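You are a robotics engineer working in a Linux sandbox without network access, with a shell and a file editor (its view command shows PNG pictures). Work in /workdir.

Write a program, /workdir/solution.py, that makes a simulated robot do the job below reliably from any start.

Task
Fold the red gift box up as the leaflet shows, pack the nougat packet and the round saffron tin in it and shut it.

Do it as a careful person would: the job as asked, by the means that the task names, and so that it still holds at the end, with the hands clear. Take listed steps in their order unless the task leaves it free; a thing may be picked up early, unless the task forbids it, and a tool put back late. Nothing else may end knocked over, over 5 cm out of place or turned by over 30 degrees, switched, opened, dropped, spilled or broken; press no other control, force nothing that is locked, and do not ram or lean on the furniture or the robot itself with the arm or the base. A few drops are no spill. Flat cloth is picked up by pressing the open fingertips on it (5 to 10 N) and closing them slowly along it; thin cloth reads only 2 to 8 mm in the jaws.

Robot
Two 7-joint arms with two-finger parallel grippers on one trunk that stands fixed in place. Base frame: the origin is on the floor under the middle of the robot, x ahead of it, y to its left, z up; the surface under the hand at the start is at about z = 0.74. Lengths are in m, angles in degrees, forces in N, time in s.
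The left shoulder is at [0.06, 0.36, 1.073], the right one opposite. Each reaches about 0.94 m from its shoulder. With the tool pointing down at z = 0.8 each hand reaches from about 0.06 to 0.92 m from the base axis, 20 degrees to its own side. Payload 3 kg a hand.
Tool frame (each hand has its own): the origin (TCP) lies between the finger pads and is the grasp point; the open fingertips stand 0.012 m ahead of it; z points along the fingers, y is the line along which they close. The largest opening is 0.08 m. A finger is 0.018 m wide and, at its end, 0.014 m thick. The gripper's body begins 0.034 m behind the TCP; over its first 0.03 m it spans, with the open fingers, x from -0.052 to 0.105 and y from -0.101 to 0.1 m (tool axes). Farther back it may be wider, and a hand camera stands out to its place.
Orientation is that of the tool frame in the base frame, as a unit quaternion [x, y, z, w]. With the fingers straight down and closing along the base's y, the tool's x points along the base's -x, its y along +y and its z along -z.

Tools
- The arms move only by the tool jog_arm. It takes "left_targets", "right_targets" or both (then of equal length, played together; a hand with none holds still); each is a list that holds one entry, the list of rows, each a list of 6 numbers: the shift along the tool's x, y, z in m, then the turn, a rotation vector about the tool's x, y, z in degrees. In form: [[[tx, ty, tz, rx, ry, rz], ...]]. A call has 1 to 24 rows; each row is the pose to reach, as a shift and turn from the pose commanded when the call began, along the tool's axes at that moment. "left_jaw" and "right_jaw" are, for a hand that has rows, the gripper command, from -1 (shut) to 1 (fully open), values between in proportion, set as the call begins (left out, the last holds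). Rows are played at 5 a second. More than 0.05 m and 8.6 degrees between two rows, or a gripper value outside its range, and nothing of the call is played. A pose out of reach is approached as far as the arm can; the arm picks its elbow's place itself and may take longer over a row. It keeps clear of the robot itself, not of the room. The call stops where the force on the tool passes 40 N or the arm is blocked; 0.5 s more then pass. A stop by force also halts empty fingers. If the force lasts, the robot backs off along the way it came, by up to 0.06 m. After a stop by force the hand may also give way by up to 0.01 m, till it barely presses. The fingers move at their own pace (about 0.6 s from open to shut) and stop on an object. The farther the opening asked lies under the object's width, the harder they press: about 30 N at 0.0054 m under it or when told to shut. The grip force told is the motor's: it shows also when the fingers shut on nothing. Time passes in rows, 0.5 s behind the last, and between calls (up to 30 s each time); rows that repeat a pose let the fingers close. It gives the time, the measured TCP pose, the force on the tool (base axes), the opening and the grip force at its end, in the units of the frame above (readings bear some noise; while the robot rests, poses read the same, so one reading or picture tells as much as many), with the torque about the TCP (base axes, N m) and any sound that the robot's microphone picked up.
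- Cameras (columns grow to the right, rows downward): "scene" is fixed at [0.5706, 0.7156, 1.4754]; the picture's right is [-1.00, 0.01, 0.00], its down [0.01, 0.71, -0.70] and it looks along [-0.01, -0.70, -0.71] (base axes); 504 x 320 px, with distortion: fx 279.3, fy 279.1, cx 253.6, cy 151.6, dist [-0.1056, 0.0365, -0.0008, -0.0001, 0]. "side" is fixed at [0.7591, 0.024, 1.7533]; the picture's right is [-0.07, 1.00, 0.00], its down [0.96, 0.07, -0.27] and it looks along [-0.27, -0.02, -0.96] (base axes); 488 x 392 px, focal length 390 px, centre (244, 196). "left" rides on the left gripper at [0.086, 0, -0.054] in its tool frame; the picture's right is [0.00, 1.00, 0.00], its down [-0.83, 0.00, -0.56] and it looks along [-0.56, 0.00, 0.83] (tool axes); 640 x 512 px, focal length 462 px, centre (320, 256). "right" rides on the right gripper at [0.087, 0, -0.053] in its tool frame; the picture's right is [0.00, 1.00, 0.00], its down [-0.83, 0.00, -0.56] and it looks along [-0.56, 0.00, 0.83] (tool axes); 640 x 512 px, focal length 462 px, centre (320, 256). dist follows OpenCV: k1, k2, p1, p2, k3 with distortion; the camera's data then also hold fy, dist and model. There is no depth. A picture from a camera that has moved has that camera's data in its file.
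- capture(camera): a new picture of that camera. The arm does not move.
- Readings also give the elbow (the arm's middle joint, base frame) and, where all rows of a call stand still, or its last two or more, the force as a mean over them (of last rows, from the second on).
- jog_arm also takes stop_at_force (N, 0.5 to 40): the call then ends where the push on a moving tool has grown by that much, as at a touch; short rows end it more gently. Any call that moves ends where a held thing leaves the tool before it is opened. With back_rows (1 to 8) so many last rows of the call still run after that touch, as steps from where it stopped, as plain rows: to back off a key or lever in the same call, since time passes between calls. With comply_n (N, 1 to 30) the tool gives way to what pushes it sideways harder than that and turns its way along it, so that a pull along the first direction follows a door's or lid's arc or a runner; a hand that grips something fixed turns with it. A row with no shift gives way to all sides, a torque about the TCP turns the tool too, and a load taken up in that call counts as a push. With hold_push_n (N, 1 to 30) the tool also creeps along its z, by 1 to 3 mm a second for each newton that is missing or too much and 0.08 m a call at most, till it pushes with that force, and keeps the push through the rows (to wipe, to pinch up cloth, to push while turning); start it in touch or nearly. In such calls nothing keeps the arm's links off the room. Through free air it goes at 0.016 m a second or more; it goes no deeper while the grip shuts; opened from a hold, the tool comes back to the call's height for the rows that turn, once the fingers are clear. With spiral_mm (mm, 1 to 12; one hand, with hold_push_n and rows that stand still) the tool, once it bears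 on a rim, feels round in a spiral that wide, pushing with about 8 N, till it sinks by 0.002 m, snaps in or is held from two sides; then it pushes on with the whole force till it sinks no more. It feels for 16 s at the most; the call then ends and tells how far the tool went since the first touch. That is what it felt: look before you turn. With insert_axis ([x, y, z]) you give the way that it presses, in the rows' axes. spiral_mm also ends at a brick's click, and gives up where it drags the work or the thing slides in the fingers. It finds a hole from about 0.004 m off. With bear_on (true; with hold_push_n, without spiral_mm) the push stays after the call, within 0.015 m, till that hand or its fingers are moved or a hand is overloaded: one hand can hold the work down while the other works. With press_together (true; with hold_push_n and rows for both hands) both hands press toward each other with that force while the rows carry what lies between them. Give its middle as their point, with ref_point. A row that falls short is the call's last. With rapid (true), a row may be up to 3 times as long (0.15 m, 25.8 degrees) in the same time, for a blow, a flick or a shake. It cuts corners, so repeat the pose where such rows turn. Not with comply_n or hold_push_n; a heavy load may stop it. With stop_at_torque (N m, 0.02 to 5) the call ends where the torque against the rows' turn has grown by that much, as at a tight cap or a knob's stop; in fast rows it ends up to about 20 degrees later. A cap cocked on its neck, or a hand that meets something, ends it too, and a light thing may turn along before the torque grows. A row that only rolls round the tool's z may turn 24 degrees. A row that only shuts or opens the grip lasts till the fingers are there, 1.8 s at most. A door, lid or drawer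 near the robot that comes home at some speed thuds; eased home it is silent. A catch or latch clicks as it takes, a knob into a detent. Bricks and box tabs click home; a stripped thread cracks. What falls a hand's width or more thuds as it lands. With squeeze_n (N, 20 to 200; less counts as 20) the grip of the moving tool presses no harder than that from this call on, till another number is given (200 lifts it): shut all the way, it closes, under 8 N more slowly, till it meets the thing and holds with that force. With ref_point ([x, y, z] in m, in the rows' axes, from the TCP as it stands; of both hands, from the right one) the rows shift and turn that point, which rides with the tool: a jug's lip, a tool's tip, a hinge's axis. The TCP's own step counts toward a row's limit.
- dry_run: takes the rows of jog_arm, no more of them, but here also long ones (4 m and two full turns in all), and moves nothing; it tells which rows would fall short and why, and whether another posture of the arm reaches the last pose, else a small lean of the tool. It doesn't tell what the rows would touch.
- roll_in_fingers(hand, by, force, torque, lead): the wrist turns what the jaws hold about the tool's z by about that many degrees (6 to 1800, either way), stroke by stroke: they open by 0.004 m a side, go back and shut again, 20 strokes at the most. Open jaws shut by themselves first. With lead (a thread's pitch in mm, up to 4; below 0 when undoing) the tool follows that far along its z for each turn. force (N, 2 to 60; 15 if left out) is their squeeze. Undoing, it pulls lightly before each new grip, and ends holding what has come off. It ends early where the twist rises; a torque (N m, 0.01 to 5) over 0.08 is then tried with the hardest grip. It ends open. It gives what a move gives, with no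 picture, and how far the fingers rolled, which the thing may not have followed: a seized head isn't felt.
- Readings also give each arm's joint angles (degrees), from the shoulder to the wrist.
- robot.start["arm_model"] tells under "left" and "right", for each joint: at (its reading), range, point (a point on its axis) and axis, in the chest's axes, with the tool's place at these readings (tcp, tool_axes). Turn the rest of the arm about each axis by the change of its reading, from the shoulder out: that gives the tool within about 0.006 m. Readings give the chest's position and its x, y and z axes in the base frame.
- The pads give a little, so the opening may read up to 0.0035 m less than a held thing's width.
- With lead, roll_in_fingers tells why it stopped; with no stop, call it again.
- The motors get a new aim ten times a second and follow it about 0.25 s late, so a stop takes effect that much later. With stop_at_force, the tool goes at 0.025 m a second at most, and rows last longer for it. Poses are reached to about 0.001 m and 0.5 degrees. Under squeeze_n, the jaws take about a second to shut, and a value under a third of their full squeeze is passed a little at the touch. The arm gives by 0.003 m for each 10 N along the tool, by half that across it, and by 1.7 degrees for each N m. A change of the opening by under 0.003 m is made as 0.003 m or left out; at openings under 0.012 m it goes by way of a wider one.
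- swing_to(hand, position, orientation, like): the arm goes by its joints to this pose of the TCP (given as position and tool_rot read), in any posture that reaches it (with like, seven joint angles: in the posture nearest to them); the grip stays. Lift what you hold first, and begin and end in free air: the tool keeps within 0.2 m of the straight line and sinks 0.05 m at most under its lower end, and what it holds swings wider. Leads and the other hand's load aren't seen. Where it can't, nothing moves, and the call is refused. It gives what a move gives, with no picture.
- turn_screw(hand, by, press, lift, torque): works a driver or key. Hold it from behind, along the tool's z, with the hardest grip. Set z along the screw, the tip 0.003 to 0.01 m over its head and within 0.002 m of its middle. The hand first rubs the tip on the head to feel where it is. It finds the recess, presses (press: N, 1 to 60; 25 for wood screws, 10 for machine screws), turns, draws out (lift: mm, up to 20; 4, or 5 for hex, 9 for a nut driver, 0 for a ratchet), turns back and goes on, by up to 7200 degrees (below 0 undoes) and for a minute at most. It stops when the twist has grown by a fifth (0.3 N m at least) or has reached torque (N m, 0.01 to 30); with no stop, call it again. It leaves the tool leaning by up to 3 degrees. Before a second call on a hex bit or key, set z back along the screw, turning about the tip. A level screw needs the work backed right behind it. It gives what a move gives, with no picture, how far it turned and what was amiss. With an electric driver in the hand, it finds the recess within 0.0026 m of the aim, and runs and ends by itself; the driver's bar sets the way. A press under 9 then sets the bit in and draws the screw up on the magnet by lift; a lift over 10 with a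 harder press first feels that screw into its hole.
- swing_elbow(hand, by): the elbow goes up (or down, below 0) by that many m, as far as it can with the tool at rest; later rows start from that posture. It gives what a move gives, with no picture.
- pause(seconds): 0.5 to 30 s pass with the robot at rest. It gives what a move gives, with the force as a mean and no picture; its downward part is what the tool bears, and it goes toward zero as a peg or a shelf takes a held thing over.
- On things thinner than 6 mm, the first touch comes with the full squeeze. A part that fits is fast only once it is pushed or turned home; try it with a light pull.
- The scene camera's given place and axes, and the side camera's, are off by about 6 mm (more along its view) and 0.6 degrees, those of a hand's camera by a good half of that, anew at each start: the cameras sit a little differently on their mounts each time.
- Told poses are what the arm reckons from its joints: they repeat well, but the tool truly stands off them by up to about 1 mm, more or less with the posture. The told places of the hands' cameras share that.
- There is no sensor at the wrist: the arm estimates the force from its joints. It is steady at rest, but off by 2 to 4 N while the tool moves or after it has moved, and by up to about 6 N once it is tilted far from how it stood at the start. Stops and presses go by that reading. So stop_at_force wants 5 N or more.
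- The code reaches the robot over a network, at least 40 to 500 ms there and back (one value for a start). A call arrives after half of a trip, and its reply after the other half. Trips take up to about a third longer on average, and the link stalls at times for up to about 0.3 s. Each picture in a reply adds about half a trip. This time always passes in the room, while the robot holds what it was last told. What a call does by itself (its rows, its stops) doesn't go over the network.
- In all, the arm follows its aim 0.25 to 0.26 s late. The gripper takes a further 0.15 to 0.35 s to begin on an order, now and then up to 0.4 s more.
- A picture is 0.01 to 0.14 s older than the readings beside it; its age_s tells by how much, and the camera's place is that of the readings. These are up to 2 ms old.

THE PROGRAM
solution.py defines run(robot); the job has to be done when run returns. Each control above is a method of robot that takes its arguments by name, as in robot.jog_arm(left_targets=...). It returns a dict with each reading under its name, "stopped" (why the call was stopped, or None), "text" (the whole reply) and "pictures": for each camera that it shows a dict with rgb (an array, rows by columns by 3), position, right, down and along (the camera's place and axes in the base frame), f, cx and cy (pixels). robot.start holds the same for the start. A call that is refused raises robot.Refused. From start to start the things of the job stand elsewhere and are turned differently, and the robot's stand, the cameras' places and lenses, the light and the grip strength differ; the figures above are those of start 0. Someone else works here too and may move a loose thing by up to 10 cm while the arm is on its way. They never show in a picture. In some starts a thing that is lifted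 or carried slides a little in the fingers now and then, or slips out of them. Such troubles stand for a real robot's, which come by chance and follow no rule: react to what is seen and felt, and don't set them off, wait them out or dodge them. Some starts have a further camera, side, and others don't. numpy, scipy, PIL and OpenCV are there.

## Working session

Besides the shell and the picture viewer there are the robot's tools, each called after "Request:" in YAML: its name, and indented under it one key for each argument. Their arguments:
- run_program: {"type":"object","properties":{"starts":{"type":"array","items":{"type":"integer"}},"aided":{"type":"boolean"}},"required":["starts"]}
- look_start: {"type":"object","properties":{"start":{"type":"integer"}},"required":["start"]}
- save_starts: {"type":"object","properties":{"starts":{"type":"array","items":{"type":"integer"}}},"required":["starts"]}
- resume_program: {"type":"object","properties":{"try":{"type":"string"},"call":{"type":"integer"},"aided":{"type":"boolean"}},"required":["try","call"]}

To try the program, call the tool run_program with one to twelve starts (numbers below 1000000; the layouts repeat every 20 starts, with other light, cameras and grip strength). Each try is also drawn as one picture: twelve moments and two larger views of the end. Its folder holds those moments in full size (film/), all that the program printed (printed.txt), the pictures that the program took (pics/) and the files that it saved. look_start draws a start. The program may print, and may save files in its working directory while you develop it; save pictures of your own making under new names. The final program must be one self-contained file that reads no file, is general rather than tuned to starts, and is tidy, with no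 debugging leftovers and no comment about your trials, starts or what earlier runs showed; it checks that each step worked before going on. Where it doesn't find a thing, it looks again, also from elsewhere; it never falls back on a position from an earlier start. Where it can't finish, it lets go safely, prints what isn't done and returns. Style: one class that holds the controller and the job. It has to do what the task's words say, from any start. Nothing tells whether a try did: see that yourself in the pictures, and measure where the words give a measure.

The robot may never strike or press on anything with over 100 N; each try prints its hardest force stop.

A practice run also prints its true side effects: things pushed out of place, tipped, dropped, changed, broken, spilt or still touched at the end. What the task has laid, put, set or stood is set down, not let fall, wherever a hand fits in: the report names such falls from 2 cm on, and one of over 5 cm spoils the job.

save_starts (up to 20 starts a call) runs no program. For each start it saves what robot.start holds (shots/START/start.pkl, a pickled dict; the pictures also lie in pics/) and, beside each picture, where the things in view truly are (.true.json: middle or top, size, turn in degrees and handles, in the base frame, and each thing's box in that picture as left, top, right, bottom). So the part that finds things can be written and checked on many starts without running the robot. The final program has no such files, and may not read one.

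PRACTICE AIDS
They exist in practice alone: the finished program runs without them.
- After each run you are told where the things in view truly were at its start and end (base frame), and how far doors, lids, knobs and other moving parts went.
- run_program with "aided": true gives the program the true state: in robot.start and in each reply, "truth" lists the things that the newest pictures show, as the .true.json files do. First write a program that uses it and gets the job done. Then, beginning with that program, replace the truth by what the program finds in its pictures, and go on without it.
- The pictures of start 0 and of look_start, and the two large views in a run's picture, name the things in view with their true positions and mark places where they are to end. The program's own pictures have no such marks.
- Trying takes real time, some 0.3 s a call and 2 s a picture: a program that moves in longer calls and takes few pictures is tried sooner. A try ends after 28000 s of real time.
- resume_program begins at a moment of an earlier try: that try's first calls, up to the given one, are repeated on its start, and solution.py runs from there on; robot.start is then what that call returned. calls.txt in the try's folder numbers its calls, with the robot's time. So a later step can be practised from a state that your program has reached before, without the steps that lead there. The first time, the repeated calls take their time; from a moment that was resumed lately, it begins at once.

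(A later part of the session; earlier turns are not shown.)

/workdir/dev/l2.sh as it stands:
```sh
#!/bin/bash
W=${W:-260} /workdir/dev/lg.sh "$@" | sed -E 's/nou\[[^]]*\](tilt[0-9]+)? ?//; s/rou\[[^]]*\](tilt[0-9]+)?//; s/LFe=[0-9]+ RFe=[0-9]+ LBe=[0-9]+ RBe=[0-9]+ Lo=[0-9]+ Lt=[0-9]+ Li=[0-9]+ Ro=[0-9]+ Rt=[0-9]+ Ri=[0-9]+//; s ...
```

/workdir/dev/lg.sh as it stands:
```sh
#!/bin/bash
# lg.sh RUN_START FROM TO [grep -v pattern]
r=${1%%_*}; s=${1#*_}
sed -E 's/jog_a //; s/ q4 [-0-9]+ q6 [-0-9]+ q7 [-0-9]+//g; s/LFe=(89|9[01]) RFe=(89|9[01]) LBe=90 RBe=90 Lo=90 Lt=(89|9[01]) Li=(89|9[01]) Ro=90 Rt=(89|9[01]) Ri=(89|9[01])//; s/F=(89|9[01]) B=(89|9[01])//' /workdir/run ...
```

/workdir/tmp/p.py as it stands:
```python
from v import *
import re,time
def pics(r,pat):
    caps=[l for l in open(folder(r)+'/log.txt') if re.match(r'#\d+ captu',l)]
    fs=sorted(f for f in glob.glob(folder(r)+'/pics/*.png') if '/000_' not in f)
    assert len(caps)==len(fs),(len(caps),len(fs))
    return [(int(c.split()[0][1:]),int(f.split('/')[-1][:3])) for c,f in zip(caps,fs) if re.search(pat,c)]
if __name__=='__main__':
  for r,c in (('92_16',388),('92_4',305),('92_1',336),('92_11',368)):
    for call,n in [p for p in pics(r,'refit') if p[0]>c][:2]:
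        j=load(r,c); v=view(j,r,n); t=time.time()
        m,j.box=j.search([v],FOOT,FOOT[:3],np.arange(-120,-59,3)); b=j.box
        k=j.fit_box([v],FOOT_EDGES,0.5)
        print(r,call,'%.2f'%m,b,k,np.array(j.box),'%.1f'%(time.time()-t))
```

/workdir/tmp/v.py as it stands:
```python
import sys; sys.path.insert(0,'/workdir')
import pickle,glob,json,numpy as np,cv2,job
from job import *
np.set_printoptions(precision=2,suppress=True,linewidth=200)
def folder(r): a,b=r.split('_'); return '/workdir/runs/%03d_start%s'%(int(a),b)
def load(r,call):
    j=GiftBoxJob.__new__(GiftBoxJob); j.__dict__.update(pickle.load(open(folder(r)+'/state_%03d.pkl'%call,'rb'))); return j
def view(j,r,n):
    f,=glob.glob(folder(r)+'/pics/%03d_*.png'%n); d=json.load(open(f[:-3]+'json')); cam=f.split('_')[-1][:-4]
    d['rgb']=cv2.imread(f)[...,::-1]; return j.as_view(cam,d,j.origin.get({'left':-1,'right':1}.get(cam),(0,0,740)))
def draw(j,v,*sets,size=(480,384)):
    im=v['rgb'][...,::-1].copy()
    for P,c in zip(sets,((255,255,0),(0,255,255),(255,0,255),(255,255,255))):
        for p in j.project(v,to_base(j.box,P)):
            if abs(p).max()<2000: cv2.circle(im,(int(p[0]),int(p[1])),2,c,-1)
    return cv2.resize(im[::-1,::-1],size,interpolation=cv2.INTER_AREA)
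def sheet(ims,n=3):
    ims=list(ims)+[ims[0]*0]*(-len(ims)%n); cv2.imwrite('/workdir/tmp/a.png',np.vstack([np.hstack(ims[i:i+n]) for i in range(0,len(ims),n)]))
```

Request:
run_program:
  starts: [4,1,11,7,2,19]
  aided: true

```text
start 4: the program ran to its end; ended at 839 s after 464 calls; force stops 0; side effects: none; picture: runs/096_start4/film.png
truly, at the start (base frame, m): red gift box middle [0.469, 0.129, 0.741], turned -33.0 degrees; nougat packet middle [0.623, -0.387, 0.759], turned -169.0 degrees; red gift box inside top [0.471, 0.132, 0.742], turned -33.0 degrees; round saffron tin middle [0.598, -0.293, 0.758], turned -157.0 degrees; red gift box right back ear middle [0.606, 0.142, 0.741], turned to 0.0 degrees (shut 90.0, open 0.0); red gift box right lid wing middle [0.648, 0.22, 0.741], turned to 0.0 degrees (shut 90.0, open 0.0); red gift box back wall middle [0.516, 0.202, 0.741], turned to -0.0 degrees (shut 90.0, open 0.0); red gift box right outer wall middle [0.567, 0.065, 0.741], turned to -0.0 degrees (shut 90.0, open 0.0); red gift box right wall top middle [0.595, 0.047, 0.741], turned to 0.0 degrees (shut 90.0, open 0.0); red gift box lid middle [0.563, 0.274, 0.741], turned to 0.0 degrees (shut 90.0, open 0.0); red gift box right inner wall middle [0.623, 0.029, 0.741], turned to 0.0 degrees (shut 90.0, open 0.0); gift board middle [0.611, -0.343, 0.744], turned -165.0 degrees; red gift box tuck flap middle [0.608, 0.343, 0.741], turned to -0.0 degrees (shut 90.0, open 0.0); red gift box right front ear middle [0.514, -0.002, 0.741], turned to -0.0 degrees (shut 90.0, open 0.0); red gift box left lid wing middle [0.479, 0.33, 0.741], turned to 0.0 degrees (shut 90.0, open 0.0); red gift box left back ear middle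 [0.425, 0.259, 0.741], turned to 0.0 degrees (shut 90.0, open 0.0)
truly, at the end (base frame, m): red gift box middle [0.478, 0.181, 0.741], turned -95.0 degrees; nougat packet middle [0.481, 0.21, 0.752], turned 176.0 degrees; red gift box inside top [0.482, 0.181, 0.742], turned -95.0 degrees; round saffron tin middle [0.481, 0.157, 0.751], turned -161.0 degrees; red gift box tuck flap middle [0.477, 0.181, 0.929], turned to 1.3 degrees (shut 90.0, open 0.0); red gift box lid middle [0.511, 0.178, 0.853], turned to 22.5 degrees (shut 90.0, open 0.0); red gift box left lid wing middle [0.495, 0.258, 0.845], turned to 89.4 degrees (shut 90.0, open 0.0); red gift box right lid wing middle [0.501, 0.078, 0.854], turned to 4.2 degrees (shut 90.0, open 0.0); red gift box left wall top middle [0.485, 0.264, 0.803], turned to 89.1 degrees (shut 90.0, open 0.0); red gift box back wall middle [0.533, 0.177, 0.772], turned to 91.2 degrees (shut 90.0, open 0.0); red gift box left outer wall middle [0.485, 0.267, 0.772], turned to 89.6 degrees (shut 90.0, open 0.0); red gift box left inner wall middle [0.484, 0.262, 0.773], turned to 90.2 degrees (shut 90.0, open 0.0); red gift box left front ear middle [0.453, 0.267, 0.77], turned to 90.0 degrees (shut 90.0, open 0.0); red gift box right wall top middle [0.471, 0.097, 0.803], turned to 89.2 degrees (shut 90.0, open 0.0); red gift box left back ear middle [0.515, 0.262, 0.77], turned to 89.6 degrees (shut 90.0, open 0.0); red gift box right back ear middle [0.502, 0.095, 0.77], turned to 89.5 degrees (shut 90.0, open 0.0)
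truly, parts that move: red gift box right back ear turns from 90 (shut) to 0 (open) degrees: 0 at the start, -16.9 to 152.9 on the way, 89.5 at the end; red gift box right lid wing turns from 90 (shut) to 0 (open) degrees: 0 at the start, 0 to 9.8 on the way, 4.2 at the end; red gift box back wall turns from 90 (shut) to 0 (open) degrees: -0 at the start, -0 to 148 on the way, 91.2 at the end; red gift box right outer wall turns from 90 (shut) to 0 (open) degrees: -0 at the start, -3.2 to 90.5 on the way, 89.6 at the end; red gift box right wall top turns from 90 (shut) to 0 (open) degrees: 0 at the start, -0.4 to 90.3 on the way, 89.2 at the end; red gift box lid turns from 90 (shut) to 0 (open) degrees: 0 at the start, -3 to 41.6 on the way, 22.5 at the end; red gift box right inner wall turns from 90 (shut) to 0 (open) degrees: 0 at the start, 0 to 139 on the way, 90.1 at the end; red gift box tuck flap turns from 90 (shut) to 0 (open) degrees: -0 at the start, -33.7 to 85.7 on the way, 1.3 at the end
TROUBLE shut_box the tuck flap is not between the fingers
== 464 t839 end [+33 -12 -5] F=90 B=91 lid=22 LFe=90 RFe=90 LBe=90 RBe=90 Lo=90 Lt=89 Li=90 Ro=90 Rt=89 Ri=90 Lw=89 Rw=4 nou[ 4 -9 12] rou[57 -9 11]

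start 1: the program ran to its end; ended at 920 s after 508 calls; force stops 0; side effects: none; picture: runs/096_start1/film.png
truly, at the start (base frame, m): red gift box middle [0.554, 0.267, 0.741], turned -104.0 degrees; nougat packet middle [0.62, -0.028, 0.759], turned 31.0 degrees; red gift box inside top [0.558, 0.266, 0.742], turned -104.0 degrees; round saffron tin middle [0.676, -0.107, 0.758], turned 43.0 degrees; red gift box left front ear middle [0.498, 0.393, 0.741], turned to -0.0 degrees (shut 90.0, open 0.0); red gift box front wall middle [0.47, 0.289, 0.741], turned to 0.0 degrees (shut 90.0, open 0.0); red gift box left outer wall middle [0.583, 0.381, 0.741], turned to -0.0 degrees (shut 90.0, open 0.0); red gift box left wall top middle [0.591, 0.413, 0.741], turned to 0.0 degrees (shut 90.0, open 0.0); red gift box left inner wall middle [0.599, 0.445, 0.741], turned to 0.0 degrees (shut 90.0, open 0.0); red gift box left back ear middle [0.663, 0.351, 0.741], turned to 0.0 degrees (shut 90.0, open 0.0); red gift box back wall middle [0.638, 0.246, 0.741], turned to -0.0 degrees (shut 90.0, open 0.0); red gift box right front ear middle [0.444, 0.184, 0.741], turned to -0.0 degrees (shut 90.0, open 0.0); red gift box right outer wall middle [0.525, 0.154, 0.741], turned to -0.0 degrees (shut 90.0, open 0.0); red gift box right inner wall middle [0.508, 0.09, 0.741], turned to 0.0 degrees (shut 90.0, open 0.0); gift board middle [0.646, -0.065, 0.744], turned 35.0 degrees; red gift box right wall top middle [0.516, 0.122, 0.741], turned to 0.0 degrees (shut 90.0, open 0.0)
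truly, at the end (base frame, m): red gift box middle [0.546, 0.212, 0.741], turned -86.0 degrees; nougat packet middle [0.533, 0.242, 0.752], turned 6.0 degrees; red gift box inside top [0.55, 0.213, 0.742], turned -86.0 degrees; round saffron tin middle [0.561, 0.191, 0.751], turned 48.0 degrees; red gift box tuck flap middle [0.482, 0.208, 0.853], turned to 53.4 degrees (shut 90.0, open 0.0); red gift box right lid wing middle [0.546, 0.137, 0.814], turned to 96.0 degrees (shut 90.0, open 0.0); red gift box left lid wing middle [0.535, 0.289, 0.814], turned to 91.0 degrees (shut 90.0, open 0.0); red gift box right wall top middle [0.551, 0.129, 0.803], turned to 92.9 degrees (shut 90.0, open 0.0); red gift box left wall top middle [0.54, 0.296, 0.803], turned to 88.8 degrees (shut 90.0, open 0.0); red gift box lid middle [0.554, 0.213, 0.833], turned to 56.0 degrees (shut 90.0, open 0.0); red gift box right front ear middle [0.521, 0.127, 0.77], turned to 89.5 degrees (shut 90.0, open 0.0); red gift box left front ear middle [0.509, 0.293, 0.77], turned to 90.0 degrees (shut 90.0, open 0.0); red gift box right outer wall middle [0.552, 0.126, 0.772], turned to 89.6 degrees (shut 90.0, open 0.0); red gift box right inner wall middle [0.551, 0.132, 0.772], turned to 86.4 degrees (shut 90.0, open 0.0); red gift box left outer wall middle [0.539, 0.298, 0.772], turned to 89.6 degrees (shut 90.0, open 0.0); red gift box left inner wall middle [0.54, 0.293, 0.773], turned to 90.5 degrees (shut 90.0, open 0.0)
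truly, parts that move: red gift box left front ear turns from 90 (shut) to 0 (open) degrees: -0 at the start, -17 to 167.4 on the way, 90 at the end; red gift box front wall turns from 90 (shut) to 0 (open) degrees: 0 at the start, 0 to 145.4 on the way, 91 at the end; red gift box left outer wall turns from 90 (shut) to 0 (open) degrees: -0 at the start, -0.5 to 90.5 on the way, 89.6 at the end; red gift box left wall top turns from 90 (shut) to 0 (open) degrees: 0 at the start, -0.3 to 90.4 on the way, 88.8 at the end; red gift box left inner wall turns from 90 (shut) to 0 (open) degrees: 0 at the start, 0 to 138.3 on the way, 90.5 at the end; red gift box left back ear turns from 90 (shut) to 0 (open) degrees: 0 at the start, -17.3 to 153.8 on the way, 89.5 at the end; red gift box back wall turns from 90 (shut) to 0 (open) degrees: -0 at the start, -0 to 148.1 on the way, 91.2 at the end; red gift box right front ear turns from 90 (shut) to 0 (open) degrees: -0 at the start, -17 to 171 on the way, 89.5 at the end
STOP 384 ['put_gift:961', 'pack:1006'] stopped in row 1 (right hand): the force on the tool changed by as much as was asked; the 
Looking again: the saffron tin is not to be seen
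TROUBLE shut_box the lid does not stay shut
== 508 t920 end [+4 +0 +0] F=91 B=91 lid=56 tuck=53 LFe=90 RFe=90 LBe=90 RBe=90 Lo=90 Lt=89 Li=90 Ro=90 Rt=93 Ri=86 Lw=91 Rw=96 nou[-27 -11  12] rou[26 14 11]

start 11: the program ran to its end; ended at 1066 s after 564 calls; force stops 3, the hardest at 40 N; side effects: none; picture: runs/096_start11/film.png
truly, at the start (base frame, m): red gift box middle [0.454, 0.089, 0.741], turned -99.0 degrees; nougat packet middle [0.375, -0.197, 0.759], turned 15.0 degrees; red gift box inside top [0.458, 0.089, 0.742], turned -99.0 degrees; round saffron tin middle [0.407, -0.289, 0.758], turned 27.0 degrees; red gift box left lid wing middle [0.642, 0.162, 0.741], turned to 0.0 degrees (shut 90.0, open 0.0); red gift box left back ear middle [0.555, 0.183, 0.741], turned to 0.0 degrees (shut 90.0, open 0.0); red gift box lid middle [0.625, 0.063, 0.741], turned to 0.0 degrees (shut 90.0, open 0.0); red gift box back wall middle [0.54, 0.076, 0.741], turned to -0.0 degrees (shut 90.0, open 0.0); red gift box tuck flap middle [0.707, 0.05, 0.741], turned to -0.0 degrees (shut 90.0, open 0.0); red gift box left outer wall middle [0.472, 0.205, 0.741], turned to -0.0 degrees (shut 90.0, open 0.0); red gift box left wall top middle [0.477, 0.238, 0.741], turned to 0.0 degrees (shut 90.0, open 0.0); red gift box right lid wing middle [0.611, -0.037, 0.741], turned to 0.0 degrees (shut 90.0, open 0.0); red gift box right back ear middle [0.522, -0.031, 0.741], turned to 0.0 degrees (shut 90.0, open 0.0); red gift box left inner wall middle [0.482, 0.27, 0.741], turned to 0.0 degrees (shut 90.0, open 0.0); gift box leaflet middle [0.886, 0.037, 0.873], turned -77.0 degrees; gift board middle [0.39, -0.24, 0.744], turned 19.0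 degrees
truly, at the end (base frame, m): red gift box middle [0.528, 0.208, 0.741], turned -86.0 degrees; nougat packet middle [0.521, 0.236, 0.752], turned 4.0 degrees; red gift box inside top [0.532, 0.209, 0.742], turned -86.0 degrees; round saffron tin middle [0.528, 0.185, 0.751], turned 34.0 degrees; red gift box tuck flap middle [0.465, 0.204, 0.852], turned to 55.8 degrees (shut 90.0, open 0.0); red gift box left lid wing middle [0.518, 0.286, 0.814], turned to 89.6 degrees (shut 90.0, open 0.0); red gift box right lid wing middle [0.528, 0.133, 0.814], turned to 94.9 degrees (shut 90.0, open 0.0); red gift box left wall top middle [0.522, 0.292, 0.803], turned to 89.5 degrees (shut 90.0, open 0.0); red gift box right wall top middle [0.534, 0.125, 0.803], turned to 88.8 degrees (shut 90.0, open 0.0); red gift box lid middle [0.537, 0.209, 0.833], turned to 56.0 degrees (shut 90.0, open 0.0); red gift box right front ear middle [0.503, 0.123, 0.77], turned to 89.5 degrees (shut 90.0, open 0.0); red gift box left front ear middle [0.492, 0.29, 0.77], turned to 89.7 degrees (shut 90.0, open 0.0); red gift box left outer wall middle [0.522, 0.294, 0.772], turned to 89.6 degrees (shut 90.0, open 0.0); red gift box left inner wall middle [0.523, 0.289, 0.773], turned to 89.9 degrees (shut 90.0, open 0.0); red gift box right outer wall middle [0.534, 0.123, 0.772], turned to 89.6 degrees (shut 90.0, open 0.0); red gift box right inner wall middle [0.534, 0.128, 0.773], turned to 90.5 degrees (shut 90.0, open 0.0)
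truly, parts that move: red gift box left lid wing turns from 90 (shut) to 0 (open) degrees: 0 at the start, 0 to 159.3 on the way, 89.6 at the end; red gift box left back ear turns from 90 (shut) to 0 (open) degrees: 0 at the start, -16.4 to 151.3 on the way, 89.5 at the end; red gift box lid turns from 90 (shut) to 0 (open) degrees: 0 at the start, -10 to 87.9 on the way, 56 at the end; red gift box back wall turns from 90 (shut) to 0 (open) degrees: -0 at the start, -0 to 147.8 on the way, 91.2 at the end; red gift box tuck flap turns from 90 (shut) to 0 (open) degrees: -0 at the start, -32.6 to 119.4 on the way, 55.8 at the end; red gift box left outer wall turns from 90 (shut) to 0 (open) degrees: -0 at the start, -0.5 to 90.5 on the way, 89.6 at the end; red gift box left wall top turns from 90 (shut) to 0 (open) degrees: 0 at the start, -0.4 to 91.2 on the way, 89.5 at the end; red gift box right lid wing turns from 90 (shut) to 0 (open) degrees: 0 at the start, 0 to 171.8 on the way, 94.9 at the end
STOP 29 ['drag_blank:540', 'fetch_blank:576'] stopped in row 4 (right hand): the force on the tool passed its limit at 40 N (the reading
STOP 134 ['lift_edge:689', 'fold_front_wall:714'] stopped in row 10 (left hand): the force on the tool passed its limit at 40 N (the reading
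STOP 398 ['take_gift:943', 'pack:1005'] stopped in row 1 (right hand): the force on the tool passed its limit at 40 N (the reading
Looking again: stopped in row 1 (right hand): the force on the tool passed its limit at 40 N (the readings are from after the stop); the commanded pose is now the measured one
STOP 417 ['take_gift:943', 'pack:1005'] stopped in row 1 (right hand): the force on the tool changed by as much as was asked; the 
Looking again: stopped in row 1 (right hand): the force on the tool changed by as much as was asked; the commanded pose now lies on the row's line, as far along as the tool got
TROUBLE shut_box the lid does not stay shut
== 564 t1066 end [+4 +1 -0] F=91 B=91 lid=56 tuck=56 LFe=90 RFe=90 LBe=90 RBe=90 Lo=90 Lt=90 Li=90 Ro=90 Rt=89 Ri=90 Lw=90 Rw=95 nou[-24  -4  12] rou[27 -1 11]

start 7: the program ran to its end; ended at 768 s after 444 calls; force stops 0; side effects: none; picture: runs/096_start7/film.png
truly, at the start (base frame, m): red gift box middle [0.511, 0.16, 0.741], turned -30.0 degrees; nougat packet middle [0.658, -0.121, 0.759], turned -120.0 degrees; red gift box inside top [0.513, 0.164, 0.742], turned -30.0 degrees; round saffron tin middle [0.571, -0.079, 0.758], turned -108.0 degrees; gift board middle [0.618, -0.102, 0.744], turned -116.0 degrees; red gift box lid middle [0.597, 0.31, 0.741], turned to 0.0 degrees (shut 90.0, open 0.0); red gift box tuck flap middle [0.639, 0.381, 0.741], turned to -0.0 degrees (shut 90.0, open 0.0); red gift box right lid wing middle [0.685, 0.261, 0.741], turned to 0.0 degrees (shut 90.0, open 0.0); red gift box back wall middle [0.554, 0.236, 0.741], turned to -0.0 degrees (shut 90.0, open 0.0); red gift box left lid wing middle [0.511, 0.361, 0.741], turned to 0.0 degrees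 (shut 90.0, open 0.0); red gift box right front ear middle [0.562, 0.032, 0.741], turned to -0.0 degrees (shut 90.0, open 0.0); red gift box right back ear middle [0.647, 0.18, 0.741], turned to 0.0 degrees (shut 90.0, open 0.0); red gift box left back ear middle [0.46, 0.288, 0.741], turned to 0.0 degrees (shut 90.0, open 0.0); red gift box right inner wall middle [0.67, 0.069, 0.741], turned to 0.0 degrees (shut 90.0, open 0.0); red gift box right wall top middle [0.641, 0.085, 0.741], turned to 0.0 degrees (shut 90.0, open 0.0); red gift box right outer wall middle [0.612, 0.102, 0.741], turned to -0.0 degrees (shut 90.0, open 0.0)
truly, at the end (base frame, m): red gift box middle [0.539, 0.218, 0.741], turned -81.0 degrees; nougat packet middle [0.529, 0.244, 0.752], turned -172.0 degrees; red gift box inside top [0.543, 0.219, 0.742], turned -81.0 degrees; round saffron tin middle [0.539, 0.193, 0.751], turned -100.0 degrees; red gift box tuck flap middle [0.476, 0.208, 0.853], turned to 53.2 degrees (shut 90.0, open 0.0); red gift box left lid wing middle [0.522, 0.294, 0.814], turned to 89.7 degrees (shut 90.0, open 0.0); red gift box right lid wing middle [0.545, 0.144, 0.814], turned to 99.6 degrees (shut 90.0, open 0.0); red gift box left wall top middle [0.526, 0.301, 0.803], turned to 88.3 degrees (shut 90.0, open 0.0); red gift box right wall top middle [0.552, 0.135, 0.803], turned to 92.2 degrees (shut 90.0, open 0.0); red gift box lid middle [0.548, 0.219, 0.833], turned to 56.0 degrees (shut 90.0, open 0.0); red gift box left front ear middle [0.496, 0.296, 0.77], turned to 89.5 degrees (shut 90.0, open 0.0); red gift box right front ear middle [0.521, 0.131, 0.77], turned to 89.5 degrees (shut 90.0, open 0.0); red gift box left outer wall middle [0.526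, 0.303, 0.772], turned to 89.6 degrees (shut 90.0, open 0.0); red gift box left inner wall middle [0.527, 0.298, 0.773], turned to 91.0 degrees (shut 90.0, open 0.0); red gift box right outer wall middle [0.552, 0.133, 0.772], turned to 89.6 degrees (shut 90.0, open 0.0); red gift box right inner wall middle [0.551, 0.138, 0.772], turned to 87.1 degrees (shut 90.0, open 0.0)
truly, parts that move: red gift box lid turns from 90 (shut) to 0 (open) degrees: 0 at the start, -8.1 to 87.9 on the way, 56 at the end; red gift box tuck flap turns from 90 (shut) to 0 (open) degrees: -0 at the start, -39.7 to 113.7 on the way, 53.2 at the end; red gift box right lid wing turns from 90 (shut) to 0 (open) degrees: 0 at the start, -0.4 to 169.2 on the way, 99.6 at the end; red gift box back wall turns from 90 (shut) to 0 (open) degrees: -0 at the start, -0 to 147.7 on the way, 91.2 at the end; red gift box left lid wing turns from 90 (shut) to 0 (open) degrees: 0 at the start, 0 to 157.7 on the way, 89.7 at the end; red gift box right front ear turns from 90 (shut) to 0 (open) degrees: -0 at the start, -18.8 to 171.7 on the way, 89.5 at the end; red gift box right back ear turns from 90 (shut) to 0 (open) degrees: 0 at the start, -14.8 to 151.3 on the way, 89.5 at the end; red gift box left back ear turns from 90 (shut) to 0 (open) degrees: 0 at the start, -14.8 to 152.3 on the way, 89.5 at the end
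TROUBLE shut_box the lid does not stay shut
== 444 t768 end [+3 -1 +0] F=91 B=91 lid=56 tuck=53 LFe=90 RFe=90 LBe=90 RBe=90 Lo=90 Lt=88 Li=91 Ro=90 Rt=92 Ri=87 Lw=90 Rw=100 nou[-24  -7  12] rou[28 -5 11]

start 2: the program ran to its end; ended at 785 s after 421 calls; force stops 3, the hardest at 40 N; side effects: none; picture: runs/096_start2/film.png
truly, at the start (base frame, m): red gift box middle [0.48, 0.201, 0.741], turned 26.0 degrees; nougat packet middle [0.524, -0.049, 0.759], turned -94.0 degrees; red gift box inside top [0.478, 0.204, 0.742], turned 26.0 degrees; round saffron tin middle [0.427, -0.049, 0.758], turned -82.0 degrees; red gift box right back ear middle [0.54, 0.325, 0.741], turned to 0.0 degrees (shut 90.0, open 0.0); red gift box right outer wall middle [0.585, 0.251, 0.741], turned to -0.0 degrees (shut 90.0, open 0.0); red gift box right wall top middle [0.615, 0.266, 0.741], turned to 0.0 degrees (shut 90.0, open 0.0); red gift box back wall middle [0.442, 0.279, 0.741], turned to -0.0 degrees (shut 90.0, open 0.0); red gift box right lid wing middle [0.495, 0.401, 0.741], turned to 0.0 degrees (shut 90.0, open 0.0); red gift box right inner wall middle [0.645, 0.28, 0.741], turned to 0.0 degrees (shut 90.0, open 0.0); gift board middle [0.479, -0.049, 0.744], turned -90.0 degrees; red gift box lid middle [0.405, 0.357, 0.741], turned to 0.0 degrees (shut 90.0, open 0.0); red gift box right front ear middle [0.614, 0.171, 0.741], turned to -0.0 degrees (shut 90.0, open 0.0); red gift box front wall middle [0.517, 0.123, 0.741], turned to 0.0 degrees (shut 90.0, open 0.0); red gift box left back ear middle [0.345, 0.231, 0.741], turned to 0.0 degrees (shut 90.0, open 0.0); red gift box tuck flap middle [0.369, 0.431, 0.741],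 turned to -0.0 degrees (shut 90.0, open 0.0)
truly, at the end (base frame, m): red gift box middle [0.5, 0.313, 0.741], turned -78.0 degrees; nougat packet middle [0.524, -0.049, 0.759], turned -94.0 degrees; red gift box inside top [0.504, 0.314, 0.742], turned -78.0 degrees; round saffron tin middle [0.427, -0.049, 0.758], turned -82.0 degrees; red gift box tuck flap middle [0.558, 0.325, 0.941], turned to 1.6 degrees (shut 90.0, open 0.0); red gift box right lid wing middle [0.579, 0.227, 0.859], turned to 0.4 degrees (shut 90.0, open 0.0); red gift box left lid wing middle [0.536, 0.424, 0.859], turned to 1.0 degrees (shut 90.0, open 0.0); red gift box lid middle [0.557, 0.325, 0.858], turned to 0.9 degrees (shut 90.0, open 0.0); red gift box left wall top middle [0.482, 0.395, 0.803], turned to 93.8 degrees (shut 90.0, open 0.0); red gift box right inner wall middle [0.52, 0.219, 0.804], turned to 77.0 degrees (shut 90.0, open 0.0); red gift box right wall top middle [0.526, 0.191, 0.792], turned to 33.9 degrees (shut 90.0, open 0.0); red gift box left front ear middle [0.452, 0.388, 0.77], turned to 89.5 degrees (shut 90.0, open 0.0); red gift box front wall middle [0.445, 0.301, 0.772], turned to 90.0 degrees (shut 90.0, open 0.0); red gift box left inner wall middle [0.483, 0.392, 0.772], turned to 85.5 degrees (shut 90.0, open 0.0); red gift box left outer wall middle [0.482, 0.397, 0.772], turned to 89.6 degrees (shut 90.0, open 0.0); red gift box right front ear middle [0.487, 0.224, 0.77], turned to 89.4 degrees (shut 90.0, open 0.0)
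truly, parts that move: red gift box right back ear turns from 90 (shut) to 0 (open) degrees: 0 at the start, -21.5 to 154.2 on the way, 89.5 at the end; red gift box right outer wall turns from 90 (shut) to 0 (open) degrees: -0 at the start, -1 to 90.5 on the way, 51.5 at the end; red gift box right wall top turns from 90 (shut) to 0 (open) degrees: 0 at the start, -0.3 to 58.1 on the way, 33.9 at the end; red gift box back wall turns from 90 (shut) to 0 (open) degrees: -0 at the start, -0 to 149.6 on the way, 88.1 at the end; red gift box right lid wing turns from 90 (shut) to 0 (open) degrees: 0 at the start, 0 to 0.5 on the way, 0.4 at the end; red gift box right inner wall turns from 90 (shut) to 0 (open) degrees: 0 at the start, 0 to 139 on the way, 77 at the end; red gift box lid turns from 90 (shut) to 0 (open) degrees: 0 at the start, 0 to 10.7 on the way, 0.9 at the end; red gift box right front ear turns from 90 (shut) to 0 (open) degrees: -0 at the start, -14.1 to 171.1 on the way, 89.4 at the end
STOP 64 ['drag_blank:540', 'fetch_blank:576'] stopped in row 14 (left hand): the force on the tool passed its limit at 40 N (the reading
STOP 94 ['drag_blank:540', 'fetch_blank:576'] stopped in row 19 (left hand): the force on the tool passed its limit at 40 N (the reading
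STOP 161 ['lift_edge:689', 'fold_front_wall:714'] stopped in row 4 (left hand): the force on the tool passed its limit at 40 N (the readings
TROUBLE fold_right_wall the tabs of a side wall do not click in
== 421 t785 end [-2 +1 +0] F=90 B=88 LFe=90 RFe=89 LBe=90 RBe=90 Lo=90 Lt=94 Li=86 Ro=52 Rt=34 Ri=77

start 19: the program ran to its end; ended at 816 s after 450 calls; force stops 0; side effects: none; picture: runs/096_start19/film.png
truly, at the start (base frame, m): red gift box middle [0.524, 0.275, 0.741], turned 10.0 degrees; nougat packet middle [0.438, -0.084, 0.759], turned 52.0 degrees; red gift box inside top [0.523, 0.279, 0.742], turned 10.0 degrees; round saffron tin middle [0.518, -0.139, 0.758], turned 64.0 degrees; gift board middle [0.475, -0.109, 0.744], turned 56.0 degrees; red gift box left back ear middle [0.402, 0.341, 0.741], turned to 0.0 degrees (shut 90.0, open 0.0); red gift box back wall middle [0.509, 0.361, 0.741], turned to -0.0 degrees (shut 90.0, open 0.0); red gift box left lid wing middle [0.395, 0.43, 0.741], turned to 0.0 degrees (shut 90.0, open 0.0); red gift box lid middle [0.494, 0.446, 0.741], turned to 0.0 degrees (shut 90.0, open 0.0); red gift box left outer wall middle [0.408, 0.255, 0.741], turned to -0.0 degrees (shut 90.0, open 0.0); red gift box left wall top middle [0.375, 0.25, 0.741], turned to 0.0 degrees (shut 90.0, open 0.0); red gift box left inner wall middle [0.343, 0.244, 0.741], turned to 0.0 degrees (shut 90.0, open 0.0); red gift box tuck flap middle [0.48, 0.527, 0.741], turned to -0.0 degrees (shut 90.0, open 0.0); red gift box right back ear middle [0.616, 0.378, 0.741], turned to 0.0 degrees (shut 90.0, open 0.0); red gift box right lid wing middle [0.593, 0.464, 0.741], turned to 0.0 degrees (shut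 90.0, open 0.0); red gift box left front ear middle [0.431, 0.173, 0.741], turned to -0.0 degrees (shut 90.0, open 0.0)
truly, at the end (base frame, m): red gift box middle [0.497, 0.202, 0.741], turned -85.0 degrees; nougat packet middle [0.488, 0.232, 0.752], turned 6.0 degrees; red gift box inside top [0.501, 0.203, 0.742], turned -85.0 degrees; round saffron tin middle [0.498, 0.18, 0.751], turned 68.0 degrees; red gift box tuck flap middle [0.536, 0.206, 0.925], turned to 66.4 degrees (shut 90.0, open 0.0); red gift box lid middle [0.557, 0.208, 0.858], turned to -3.4 degrees (shut 90.0, open 0.0); red gift box left lid wing middle [0.527, 0.283, 0.86], turned to 89.9 degrees (shut 90.0, open 0.0); red gift box right lid wing middle [0.54, 0.131, 0.861], turned to 97.3 degrees (shut 90.0, open 0.0); red gift box left wall top middle [0.489, 0.286, 0.803], turned to 89.3 degrees (shut 90.0, open 0.0); red gift box right wall top middle [0.504, 0.119, 0.803], turned to 89.1 degrees (shut 90.0, open 0.0); red gift box back wall middle [0.553, 0.207, 0.772], turned to 89.5 degrees (shut 90.0, open 0.0); red gift box left front ear middle [0.458, 0.283, 0.77], turned to 90.0 degrees (shut 90.0, open 0.0); red gift box left outer wall middle [0.489, 0.288, 0.772], turned to 89.6 degrees (shut 90.0, open 0.0); red gift box left inner wall middle [0.49, 0.283, 0.773], turned to 90.0 degrees (shut 90.0, open 0.0); red gift box left back ear middle [0.521, 0.288, 0.771], turned to 89.6 degrees (shut 90.0, open 0.0); red gift box right back ear middle [0.535, 0.122, 0.771], turned to 89.5 degrees (shut 90.0, open 0.0)
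truly, parts that move: red gift box left back ear turns from 90 (shut) to 0 (open) degrees: 0 at the start, -17.5 to 154.8 on the way, 89.6 at the end; red gift box back wall turns from 90 (shut) to 0 (open) degrees: -0 at the start, -0 to 148.2 on the way, 89.5 at the end; red gift box left lid wing turns from 90 (shut) to 0 (open) degrees: 0 at the start, 0 to 153.5 on the way, 89.9 at the end; red gift box lid turns from 90 (shut) to 0 (open) degrees: 0 at the start, -8.1 to 12.7 on the way, -3.4 at the end; red gift box left outer wall turns from 90 (shut) to 0 (open) degrees: -0 at the start, -0.4 to 90.5 on the way, 89.6 at the end; red gift box left wall top turns from 90 (shut) to 0 (open) degrees: 0 at the start, -0.4 to 90.9 on the way, 89.3 at the end; red gift box left inner wall turns from 90 (shut) to 0 (open) degrees: 0 at the start, 0 to 139 on the way, 90 at the end; red gift box tuck flap turns from 90 (shut) to 0 (open) degrees: -0 at the start, -37.5 to 113.8 on the way, 66.4 at the end
STOP 340 ['take_gift:943', 'pack:1005'] stopped in row 1 (right hand): the force on the tool changed by as much as was asked; the 
Looking again: stopped in row 1 (right hand): the force on the tool changed by as much as was asked; the commanded pose now lies on the row's line, as far along as the tool got
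TROUBLE shut_box the tuck flap is not between the fingers
== 450 t816 end [+15 +10 +6] F=90 B=90 lid=-3 tuck=66 LFe=90 RFe=90 LBe=90 RBe=90 Lo=90 Lt=89 Li=90 Ro=90 Rt=89 Ri=90 Lw=90 Rw=97 nou[-15   1  12] rou[37 12 11]
```

```bash
cd /workdir; for s in 7 19 4; do echo s$s; n=$(grep -E "^== .* pack saffron" runs/096_start$s/log.txt | awk '{print $2}'); dev/l2.sh 96_$s $((n+19)) $((n+58)) 'pause|set_elbow|release_front|wing_folded' | sed -E 's/fold_wing:/fw/; s/fold_tuck:/ft/; s/close_lid:/cl/' | cut -c1-110; done
```

```text
s7
#368 hold_rim:608 l p[-86 -30 88] F[0 0 0] w30
#369 press:277 l p[-88 -30 75] F[-2 0 7] w30 [+3 -1 +0] lid=8 tuck=-4 Lw=90 
#370 press:277 l p[-89 -29 73] F[-5 2 13] w30
#371 press:277 l p[-90 -29 72] F[-6 3 17] w30
#373 fw1031 r p[239 -20 158] F[-2 1 2] w48
#375 fw1033 r p[129 108 119] F[1 0 3] w48
#376 fw1034 r p[69 55 120] F[1 0 1] w48 [+5 +0 +0] lid=5 tuck=-4 Lw=90 Rw=144 
#377 fw1037 r p[70 41 120] F[0 2 1] w32 [+5 +0 +0] lid=5 tuck=-4 Lw=90 Rw=137 
#378 fw1037 r p[69 47 121] F[-1 1 3] w22 [+7 +2 +2] lid=6 tuck=-4 Lw=90 Rw=146 
#379 fw1037 r p[70 52 121] F[2 1 4] w8 [+7 +2 +1] lid=6 tuck=-4 Lw=90 Rw=169 
#381 fw1039 r p[114 46 131] F[-2 2 3] w39 [+7 +2 +1] lid=6 tuck=-4 Lw=90 Rw=100 
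#382 fw1040 r p[180 20 177] F[-2 2 1] w39 [+8 +2 +2] lid=8 tuck=-4 Lw=90 Rw=100 
#385 bare:430 right shows card 0.00 mat 1.00 edge 0.00
#386 ft1073 r p[10 57 208] F[0 0 2] w60 [+10 +2 +2] lid=8 tuck=-8 Lw=90 Rw=100 
#387 ft1075 r p[10 57 208] F[0 0 2] w20 [+10 +2 +2] lid=6 tuck=-8 Lw=90 Rw=100 
#388 ft1076 r p[11 57 208] F[1 0 3] w2 [+9 +0 +0] Lw=90 Rw=100 
#389 ft1079 r p[10 59 199] F[0 0 4] w2 [+9 +0 +0] F=90 B=87 lid=-8 tuck=48 Lw=90 Rw=100 
#390 ft1080 r p[10 60 203] F[0 0 1] w80 [+10 +0 +0] tuck=9 Lw=90 Rw=100 
#391 ft1081 r p[10 90 132] F[-1 1 4] w80 [+15 +14 +6 tilt15] F=90 B=88 tuck=114 Lw=90 Rw=100 
#393 ft1084 r p[10 61 220] F[1 -1 -1] w80 [+15 +12 +6] lid=-5 tuck=66 Lw=90 Rw=100 
#394 tuck_folded:1088 r p[10 70 247] F[-2 1 0] w56
#396 tuck_folded:1090 right shows card 0.81 mat 0.00 edge 0.94
#397 cl1108 r p[10 75 241] F[0 1 2] w46
#398 cl1109 r p[10 75 179] F[-1 0 3] w46 [+15 +12 +6] lid=-7 tuck=100 Lw=90 Rw=100 
#399 cl1110 r p[10 65 177] F[-1 1 0] w30 [+15 +12 +6] lid=-4 tuck=104 Lw=90 Rw=100 
#400 cl1111 r p[10 32 167] F[1 2 3] w30 [+13 +11 +7] lid=12 tuck=111 Lw=90 Rw=100 
#401 stop_pressing:612 l p[-117 -30 182] F[1 0 -1] w30 [+13 +11 +6] lid=12 tuck=112 Lw=90 Rw=100 
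#402 cl1113 r p[10 -38 99] F[-1 0 4] w30 [+10 +13 +5] lid=68 tuck=92 Lw=90 Rw=100 
#403 cl1114 r p[10 -39 100] F[-3 1 1] w30 [+10 +13 +4] lid=72 tuck=66 Lw=90 Rw=100 
#404 cl1115 r p[10 -48 96] F[0 1 1] w46 [+12 +8 +1] lid=76 tuck=66 Lw=90 Rw=100 
#405 cl1116 r p[10 -49 79] F[1 1 4] w46 [+12 +8 +1] lid=87 tuck=59 Lw=90 Rw=100 
#406 cl1117 r p[10 -49 138] F[1 2 1] w46 [+12 +8 +1] lid=55 tuck=59 Lw=90 Rw=100 
#407 press_lid_home:1123 r p[10 -36 87] F[0 1 1] w0 [+4 +26 +10] lid=84 tuck=59 Lw=90 Rw=100 
s19
#415 hold_rim:608 l p[-87 -30 87] F[-2 1 1] w30
#416 press:277 l p[-88 -30 75] F[-2 1 2] w30
#417 press:277 l p[-89 -30 71] F[-3 -1 11] w30
#418 press:277 l p[-90 -30 70] F[-5 -2 20] w30 [+3 +0 -0] Lw=90 
#420 fw1031 r p[240 -20 158] F[0 -1 5] w48 [+4 +0 -0] Lw=90 
#422 fw1033 r p[128 108 122] F[0 0 3] w48
#423 fw1034 r p[70 54 122] F[0 -1 4] w48 [+6 -1 -0] lid=-3 Lw=90 Rw=135 
#424 fw1037 r p[69 40 122] F[0 -1 4] w32 [+5 +0 -0] Lw=90 Rw=131 
#425 fw1037 r p[69 45 123] F[0 0 2] w22 [+6 +0 -0] Lw=90 Rw=143 
#426 fw1037 r p[69 52 123] F[0 -2 2] w9 [+6 +0 +1] Lw=90 Rw=165 
#428 fw1039 r p[114 45 132] F[0 0 2] w40 [+6 +0 +1] Lw=90 Rw=97 
#429 fw1040 r p[179 19 178] F[-1 -1 5] w40
#432 bare:430 right shows card 0.00 mat 1.00 edge 0.00
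#433 ft1073 r p[10 56 211] F[-1 1 3] w60 [+9 +0 +1] Lw=90 Rw=97 
#434 ft1075 r p[10 56 211] F[0 2 2] w20
#435 ft1076 r p[10 56 211] F[0 2 3] w2
#436 ft1079 r p[10 58 201] F[1 -2 5] w2 [+10 +1 +1] F=90 B=87 lid=-8 tuck=48 Lw=90 Rw=97 
#437 ft1080 r p[10 59 207] F[0 0 2] w80 [+10 +1 +1] tuck=9 Lw=90 Rw=97 
#438 ft1081 r p[9 89 134] F[-1 -2 6] w80 [+14 +11 +6 tilt12] F=90 B=88 tuck=114 Lw=90 Rw=97 
#440 ft1084 r p[10 60 222] F[-1 1 2] w80 [+15 +10 +6] lid=-3 tuck=65 Lw=90 Rw=97 
#441 tuck_folded:1088 r p[11 70 250] F[0 1 2] w60
#443 tuck_folded:1090 right shows card 0.33 mat 0.00 edge 1.00
#444 ft1073 r p[10 55 210] F[-1 -1 2] w60 [+15 +10 +6] lid=-3 tuck=68 Lw=90 Rw=97 
#445 ft1075 r p[10 55 211] F[0 -1 2] w20 [+15 +10 +6] lid=-5 tuck=66 Lw=90 Rw=97 
#446 ft1076 r p[10 55 211] F[-1 -2 2] w0 TROUBLE shut_box the tuck flap is not between the fingers
#447 clear_hands:1160 l p[-87 -30 65] F[0 1 0] w60
#448 rise:293 l p[-87 -30 250] F[0 0 -2] w60
#449 clear_hands:1160 r p[11 56 211] F[0 -1 2] w30 [+15 +10 +6] lid=-3 tuck=66 Lw=90 Rw=97 
#450 rise:293 r p[10 55 253] F[-1 0 0] w30
s4
#441 hold_rim:608 l p[-87 -30 88] F[-1 0 0] w32 [+2 -1 +0] Lw=90 
#442 press:277 l p[-88 -30 77] F[-3 -1 11] w32 [+2 -1 +0] Lw=90 
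#443 press:277 l p[-88 -29 76] F[-4 0 21] w32
#445 fw1031 r p[240 -19 158] F[-1 -2 3] w48
#447 fw1033 r p[130 108 120] F[0 -2 4] w48 [+6 -1 +0] Lw=90 
#448 fw1034 r p[70 54 121] F[1 -2 6] w48 [+6 +1 +1] lid=40 Lw=89 Rw=10 
#449 fw1037 r p[70 40 121] F[0 -2 5] w32 [+8 -4 -2] lid=42 Lw=89 Rw=9 
#450 fw1037 r p[70 45 121] F[1 -2 4] w24 [+7 -1 +0] lid=42 Lw=89 Rw=9 
#451 fw1037 r p[69 51 121] F[0 -3 6] w12 [+6 +2 +2] lid=41 Lw=89 Rw=9 
#453 fw1039 r p[115 47 130] F[-1 -1 4] w40 [+32 -9 -3] lid=27 Lw=89 Rw=4 
#454 fw1040 r p[180 20 176] F[0 0 3] w40 [+33 -12 -5] lid=22 Lw=89 Rw=4 
#457 bare:430 right shows card 0.00 mat 1.00 edge 0.00
#458 ft1073 r p[10 57 209] F[1 0 1] w60
#459 ft1075 r p[10 56 208] F[0 0 1] w20
#460 ft1076 r p[10 56 208] F[0 0 1] w0 TROUBLE shut_box the tuck flap is not between the fingers
#461 clear_hands:1160 l p[-87 -30 70] F[-3 0 -2] w59
#462 rise:293 l p[-87 -30 250] F[-1 1 -3] w59
#463 clear_hands:1160 r p[10 56 208] F[1 0 1] w30
#464 rise:293 r p[10 57 250] F[1 0 -1] w30
```

```bash
cd /workdir; cat > tmp/t.py <<'E'
from p import *
for r in ('96_4','96_1','96_11','96_7','96_2','96_19','92_16'):
    L=open(folder(r)+'/log.txt').read()
    marks=re.findall(r'== (\d+) t\d+ (\w+)[^\[]*(\[[^\]]*\])',L)
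    j=load(r,int(marks[0][0])); print(r,'oR',j.origin[1][:2],' '.join(m[2] for m in marks))
    print('    ',re.findall(r'spot (0\.\d+) \[[^\]]*\] (\[[^\]]*\])',L)[:16].__repr__().replace("', '"," ").replace("'","").replace('  ',' '),re.findall(r'match (\S+)',L)[-4:])
E
cd tmp; python t.py
```

```text
96_4 oR [-1.27 -2.92] [-1 +0 +0] [-0 +1 +0] [-1 -1 -0] [-1 -1 -0] [-3 +0 +0] [+1 +4 -0] [+0 -1 +0] [-1 +2 -1] [+2 +1 -1] [+2 -0 +0] [+1 +0 +0] [+2 +0 +0] [+33 -12 -5] [+33 -12 -5]
     [(0.16 [-0.2 -4.8]), (0.29 [-1.2 -3. ]), (0.25 [ 1.4 -2.5]), (0.29 [-2.4 -3.5]), (0.28 [-2.6 -3.7]), (0.24 [ 1.6 -0.8]), (0.25 [-2.1 -4.6]), (0.45 [-0.3 -2.1]), (0.25 [ 1.6 -2.3]), (0.51 [-1.5 -1.9]), (0.06 [ 7.4 -2.1]), (0.49 [ 1.3 -2.3])] ['0.89', '0.87', '0.70', '0.72']
96_1 oR [ 0.54 -2.27] [+0 -0 +0] [+1 +0 +0] [-0 -1 +0] [+0 -2 +0] [-1 -1 +0] [-1 +1 +1] [+2 +1 +0] [-1 +3 +1] [+1 +3 +1] [+2 -2 +0] [+3 -0 +0] [+4 -0 +0] [+6 +1 +0] [+4 +0 +0]
     [(0.21 [ 2.5 -1.1]), (0.30 [-1.3 -5.6]), (0.23 [ 2.7 -3.7]), (0.32 [-1.8 -5.4]), (0.32 [-2. -5.6]), (0.32 [ 1.7 -2.2]), (0.19 [-0.4 -3.4]), (0.54 [-1.4 -3. ]), (0.38 [ 0.5 -3.2]), (0.44 [-1.2 -2.8]), (0.15 [ 1.4 -3.7]), (0.21 [1.3 4.4]), (0.04 [ 45.9 615.9]), (0.03 [ 22.3 138.8]), (0.06 [ 2.9 616.5]), (0.04 [ 59.1 639.9])] ['0.79', '0.74', '0.73', '0.73']
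96_11 oR [ 0.09 -2.74] [+1 +0 +0] [+2 +6 +0] [+1 -2 +1] [+1 -2 +1] [-0 -1 +0] [-1 +3 +0] [+4 +2 -0] [-1 +4 -0] [+1 +3 +1] [+2 -0 +0] [+4 +1 +0] [+4 +2 +0] [+8 -0 +1] [+4 +1 -0]
     [(0.26 [ 1. -3.1]), (0.30 [-1.4 -3.4]), (0.26 [ 2.6 -2.2]), (0.31 [-1.2 -3.2]), (0.29 [-3.5 -4.1]), (0.08 [ -69.1 -428.6]), (0.29 [ 1. -3.1]), (0.30 [-1.4 -3.4]), (0.26 [ 1.9 -2.2]), (0.30 [-3.3 -3.9]), (0.28 [-3.5 -4.1]), (0.08 [ -69.4 -444.3]), (0.28 [ 1.7 -3.1]), (0.30 [-1.4 -3.4]), (0.26 [ 2.6 -2.2]), (0.30 [-2.6 -3.9])] ['0.73', '0.73', '0.74', '0.73']
96_7 oR [-0.22 -1.97] [+0 -1 -1] [+0 +1 -1] [-2 -2 +0] [-2 -2 +0] [-5 -6 +1] [-0 +2 +0] [+2 +2 -0] [+0 +3 +0] [+0 -0 +0] [+0 +0 +0] [+3 -1 +0] [+3 -1 +0] [+8 +2 +2] [+3 -1 +0]
     [(0.26 [-0.9 -2.7]), (0.28 [-1.9 -5.1]), (0.25 [ 0. -1.8]), (0.28 [-3.1 -7. ]), (0.26 [ -6.1 -11.4]), (0.20 [ 0.4 -1.5]), (0.19 [-1.1 -2.7]), (0.54 [-2.1 -2.3]), (0.41 [-0.2 -2.5]), (0.42 [-1.9 -2.8]), (0.14 [ 0.7 -2.3]), (0.51 [ 0.7 -3. ])] ['0.76', '0.73', '0.74', '0.77']
96_2 oR [ 0.54 -1.81] [+0 +0 +0] [+1 +3 +0] [-0 -1 -0] [+0 -2 -0] [-2 -2 +0] [-1 -2 -1] [+1 +1 -0] [-0 -0 -1] [+2 +2 -0] [-2 +1 +0]
     [] ['0.88', '0.87', '0.87', '0.88']
96_19 oR [ 0.91 -2.71] [+1 -0 -0] [+1 +3 -0] [+0 -1 -1] [+0 -1 -1] [-1 -1 +0] [+0 -1 -1] [+2 +2 -1] [-2 +0 -1] [+2 +3 +1] [+2 -1 +0] [+3 +1 -0] [+4 +1 -0] [+7 +0 +1] [+15 +10 +6]
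     [(0.22 [ 1.7 -2.1]), (0.35 [-0.7 -4.5]), (0.31 [ 1.9 -1.9]), (0.38 [-0.5 -4.3]), (0.35 [ -5.6 -10.1]), (0.03 [ -4.6 -314.1]), (0.22 [ 1.7 -2.1]), (0.35 [-2.1 -6.6]), (0.30 [ 1.9 -1.9]), (0.39 [-3.3 -7.8]), (0.35 [ -6.3 -10.8]), (0.27 [ 1.2 -3. ]), (0.08 [ 0.5 -2.9]), (0.23 [ 0.7 -2.6]), (0.53 [-1. -2.2]), (0.34 [ 0.9 -2.4])] ['0.87', '0.75', '0.79', '0.72']
92_16 oR [-0.1  -2.05] [-1 -0 +0] [-1 +6 +1] [-2 -2 +0] [-2 -2 +0] [-2 -1 +0] [-0 +1 +0] [-0 +0 +0] [-1 +2 +0] [+1 -1 -0] [+1 -2 +0] [+1 -0 +0] [+1 -0 +0] [+3 -1 +0] [+86 +9 -36] [+86 +9 -36]
     [(0.18 [-1.1 -1.6]), (0.32 [-3.5 -2.6]), (0.29 [ 0.5 -1.4]), (0.11 [ 1. -0.2]), (0.27 [ 0.6 -1.4]), (0.23 [-0.8 -0.8]), (0.46 [-2.5 -2.5]), (0.41 [-0.6 -2. ]), (0.12 [-1.5 -2.2]), (0.50 [ 0.5 -2. ])] []
```

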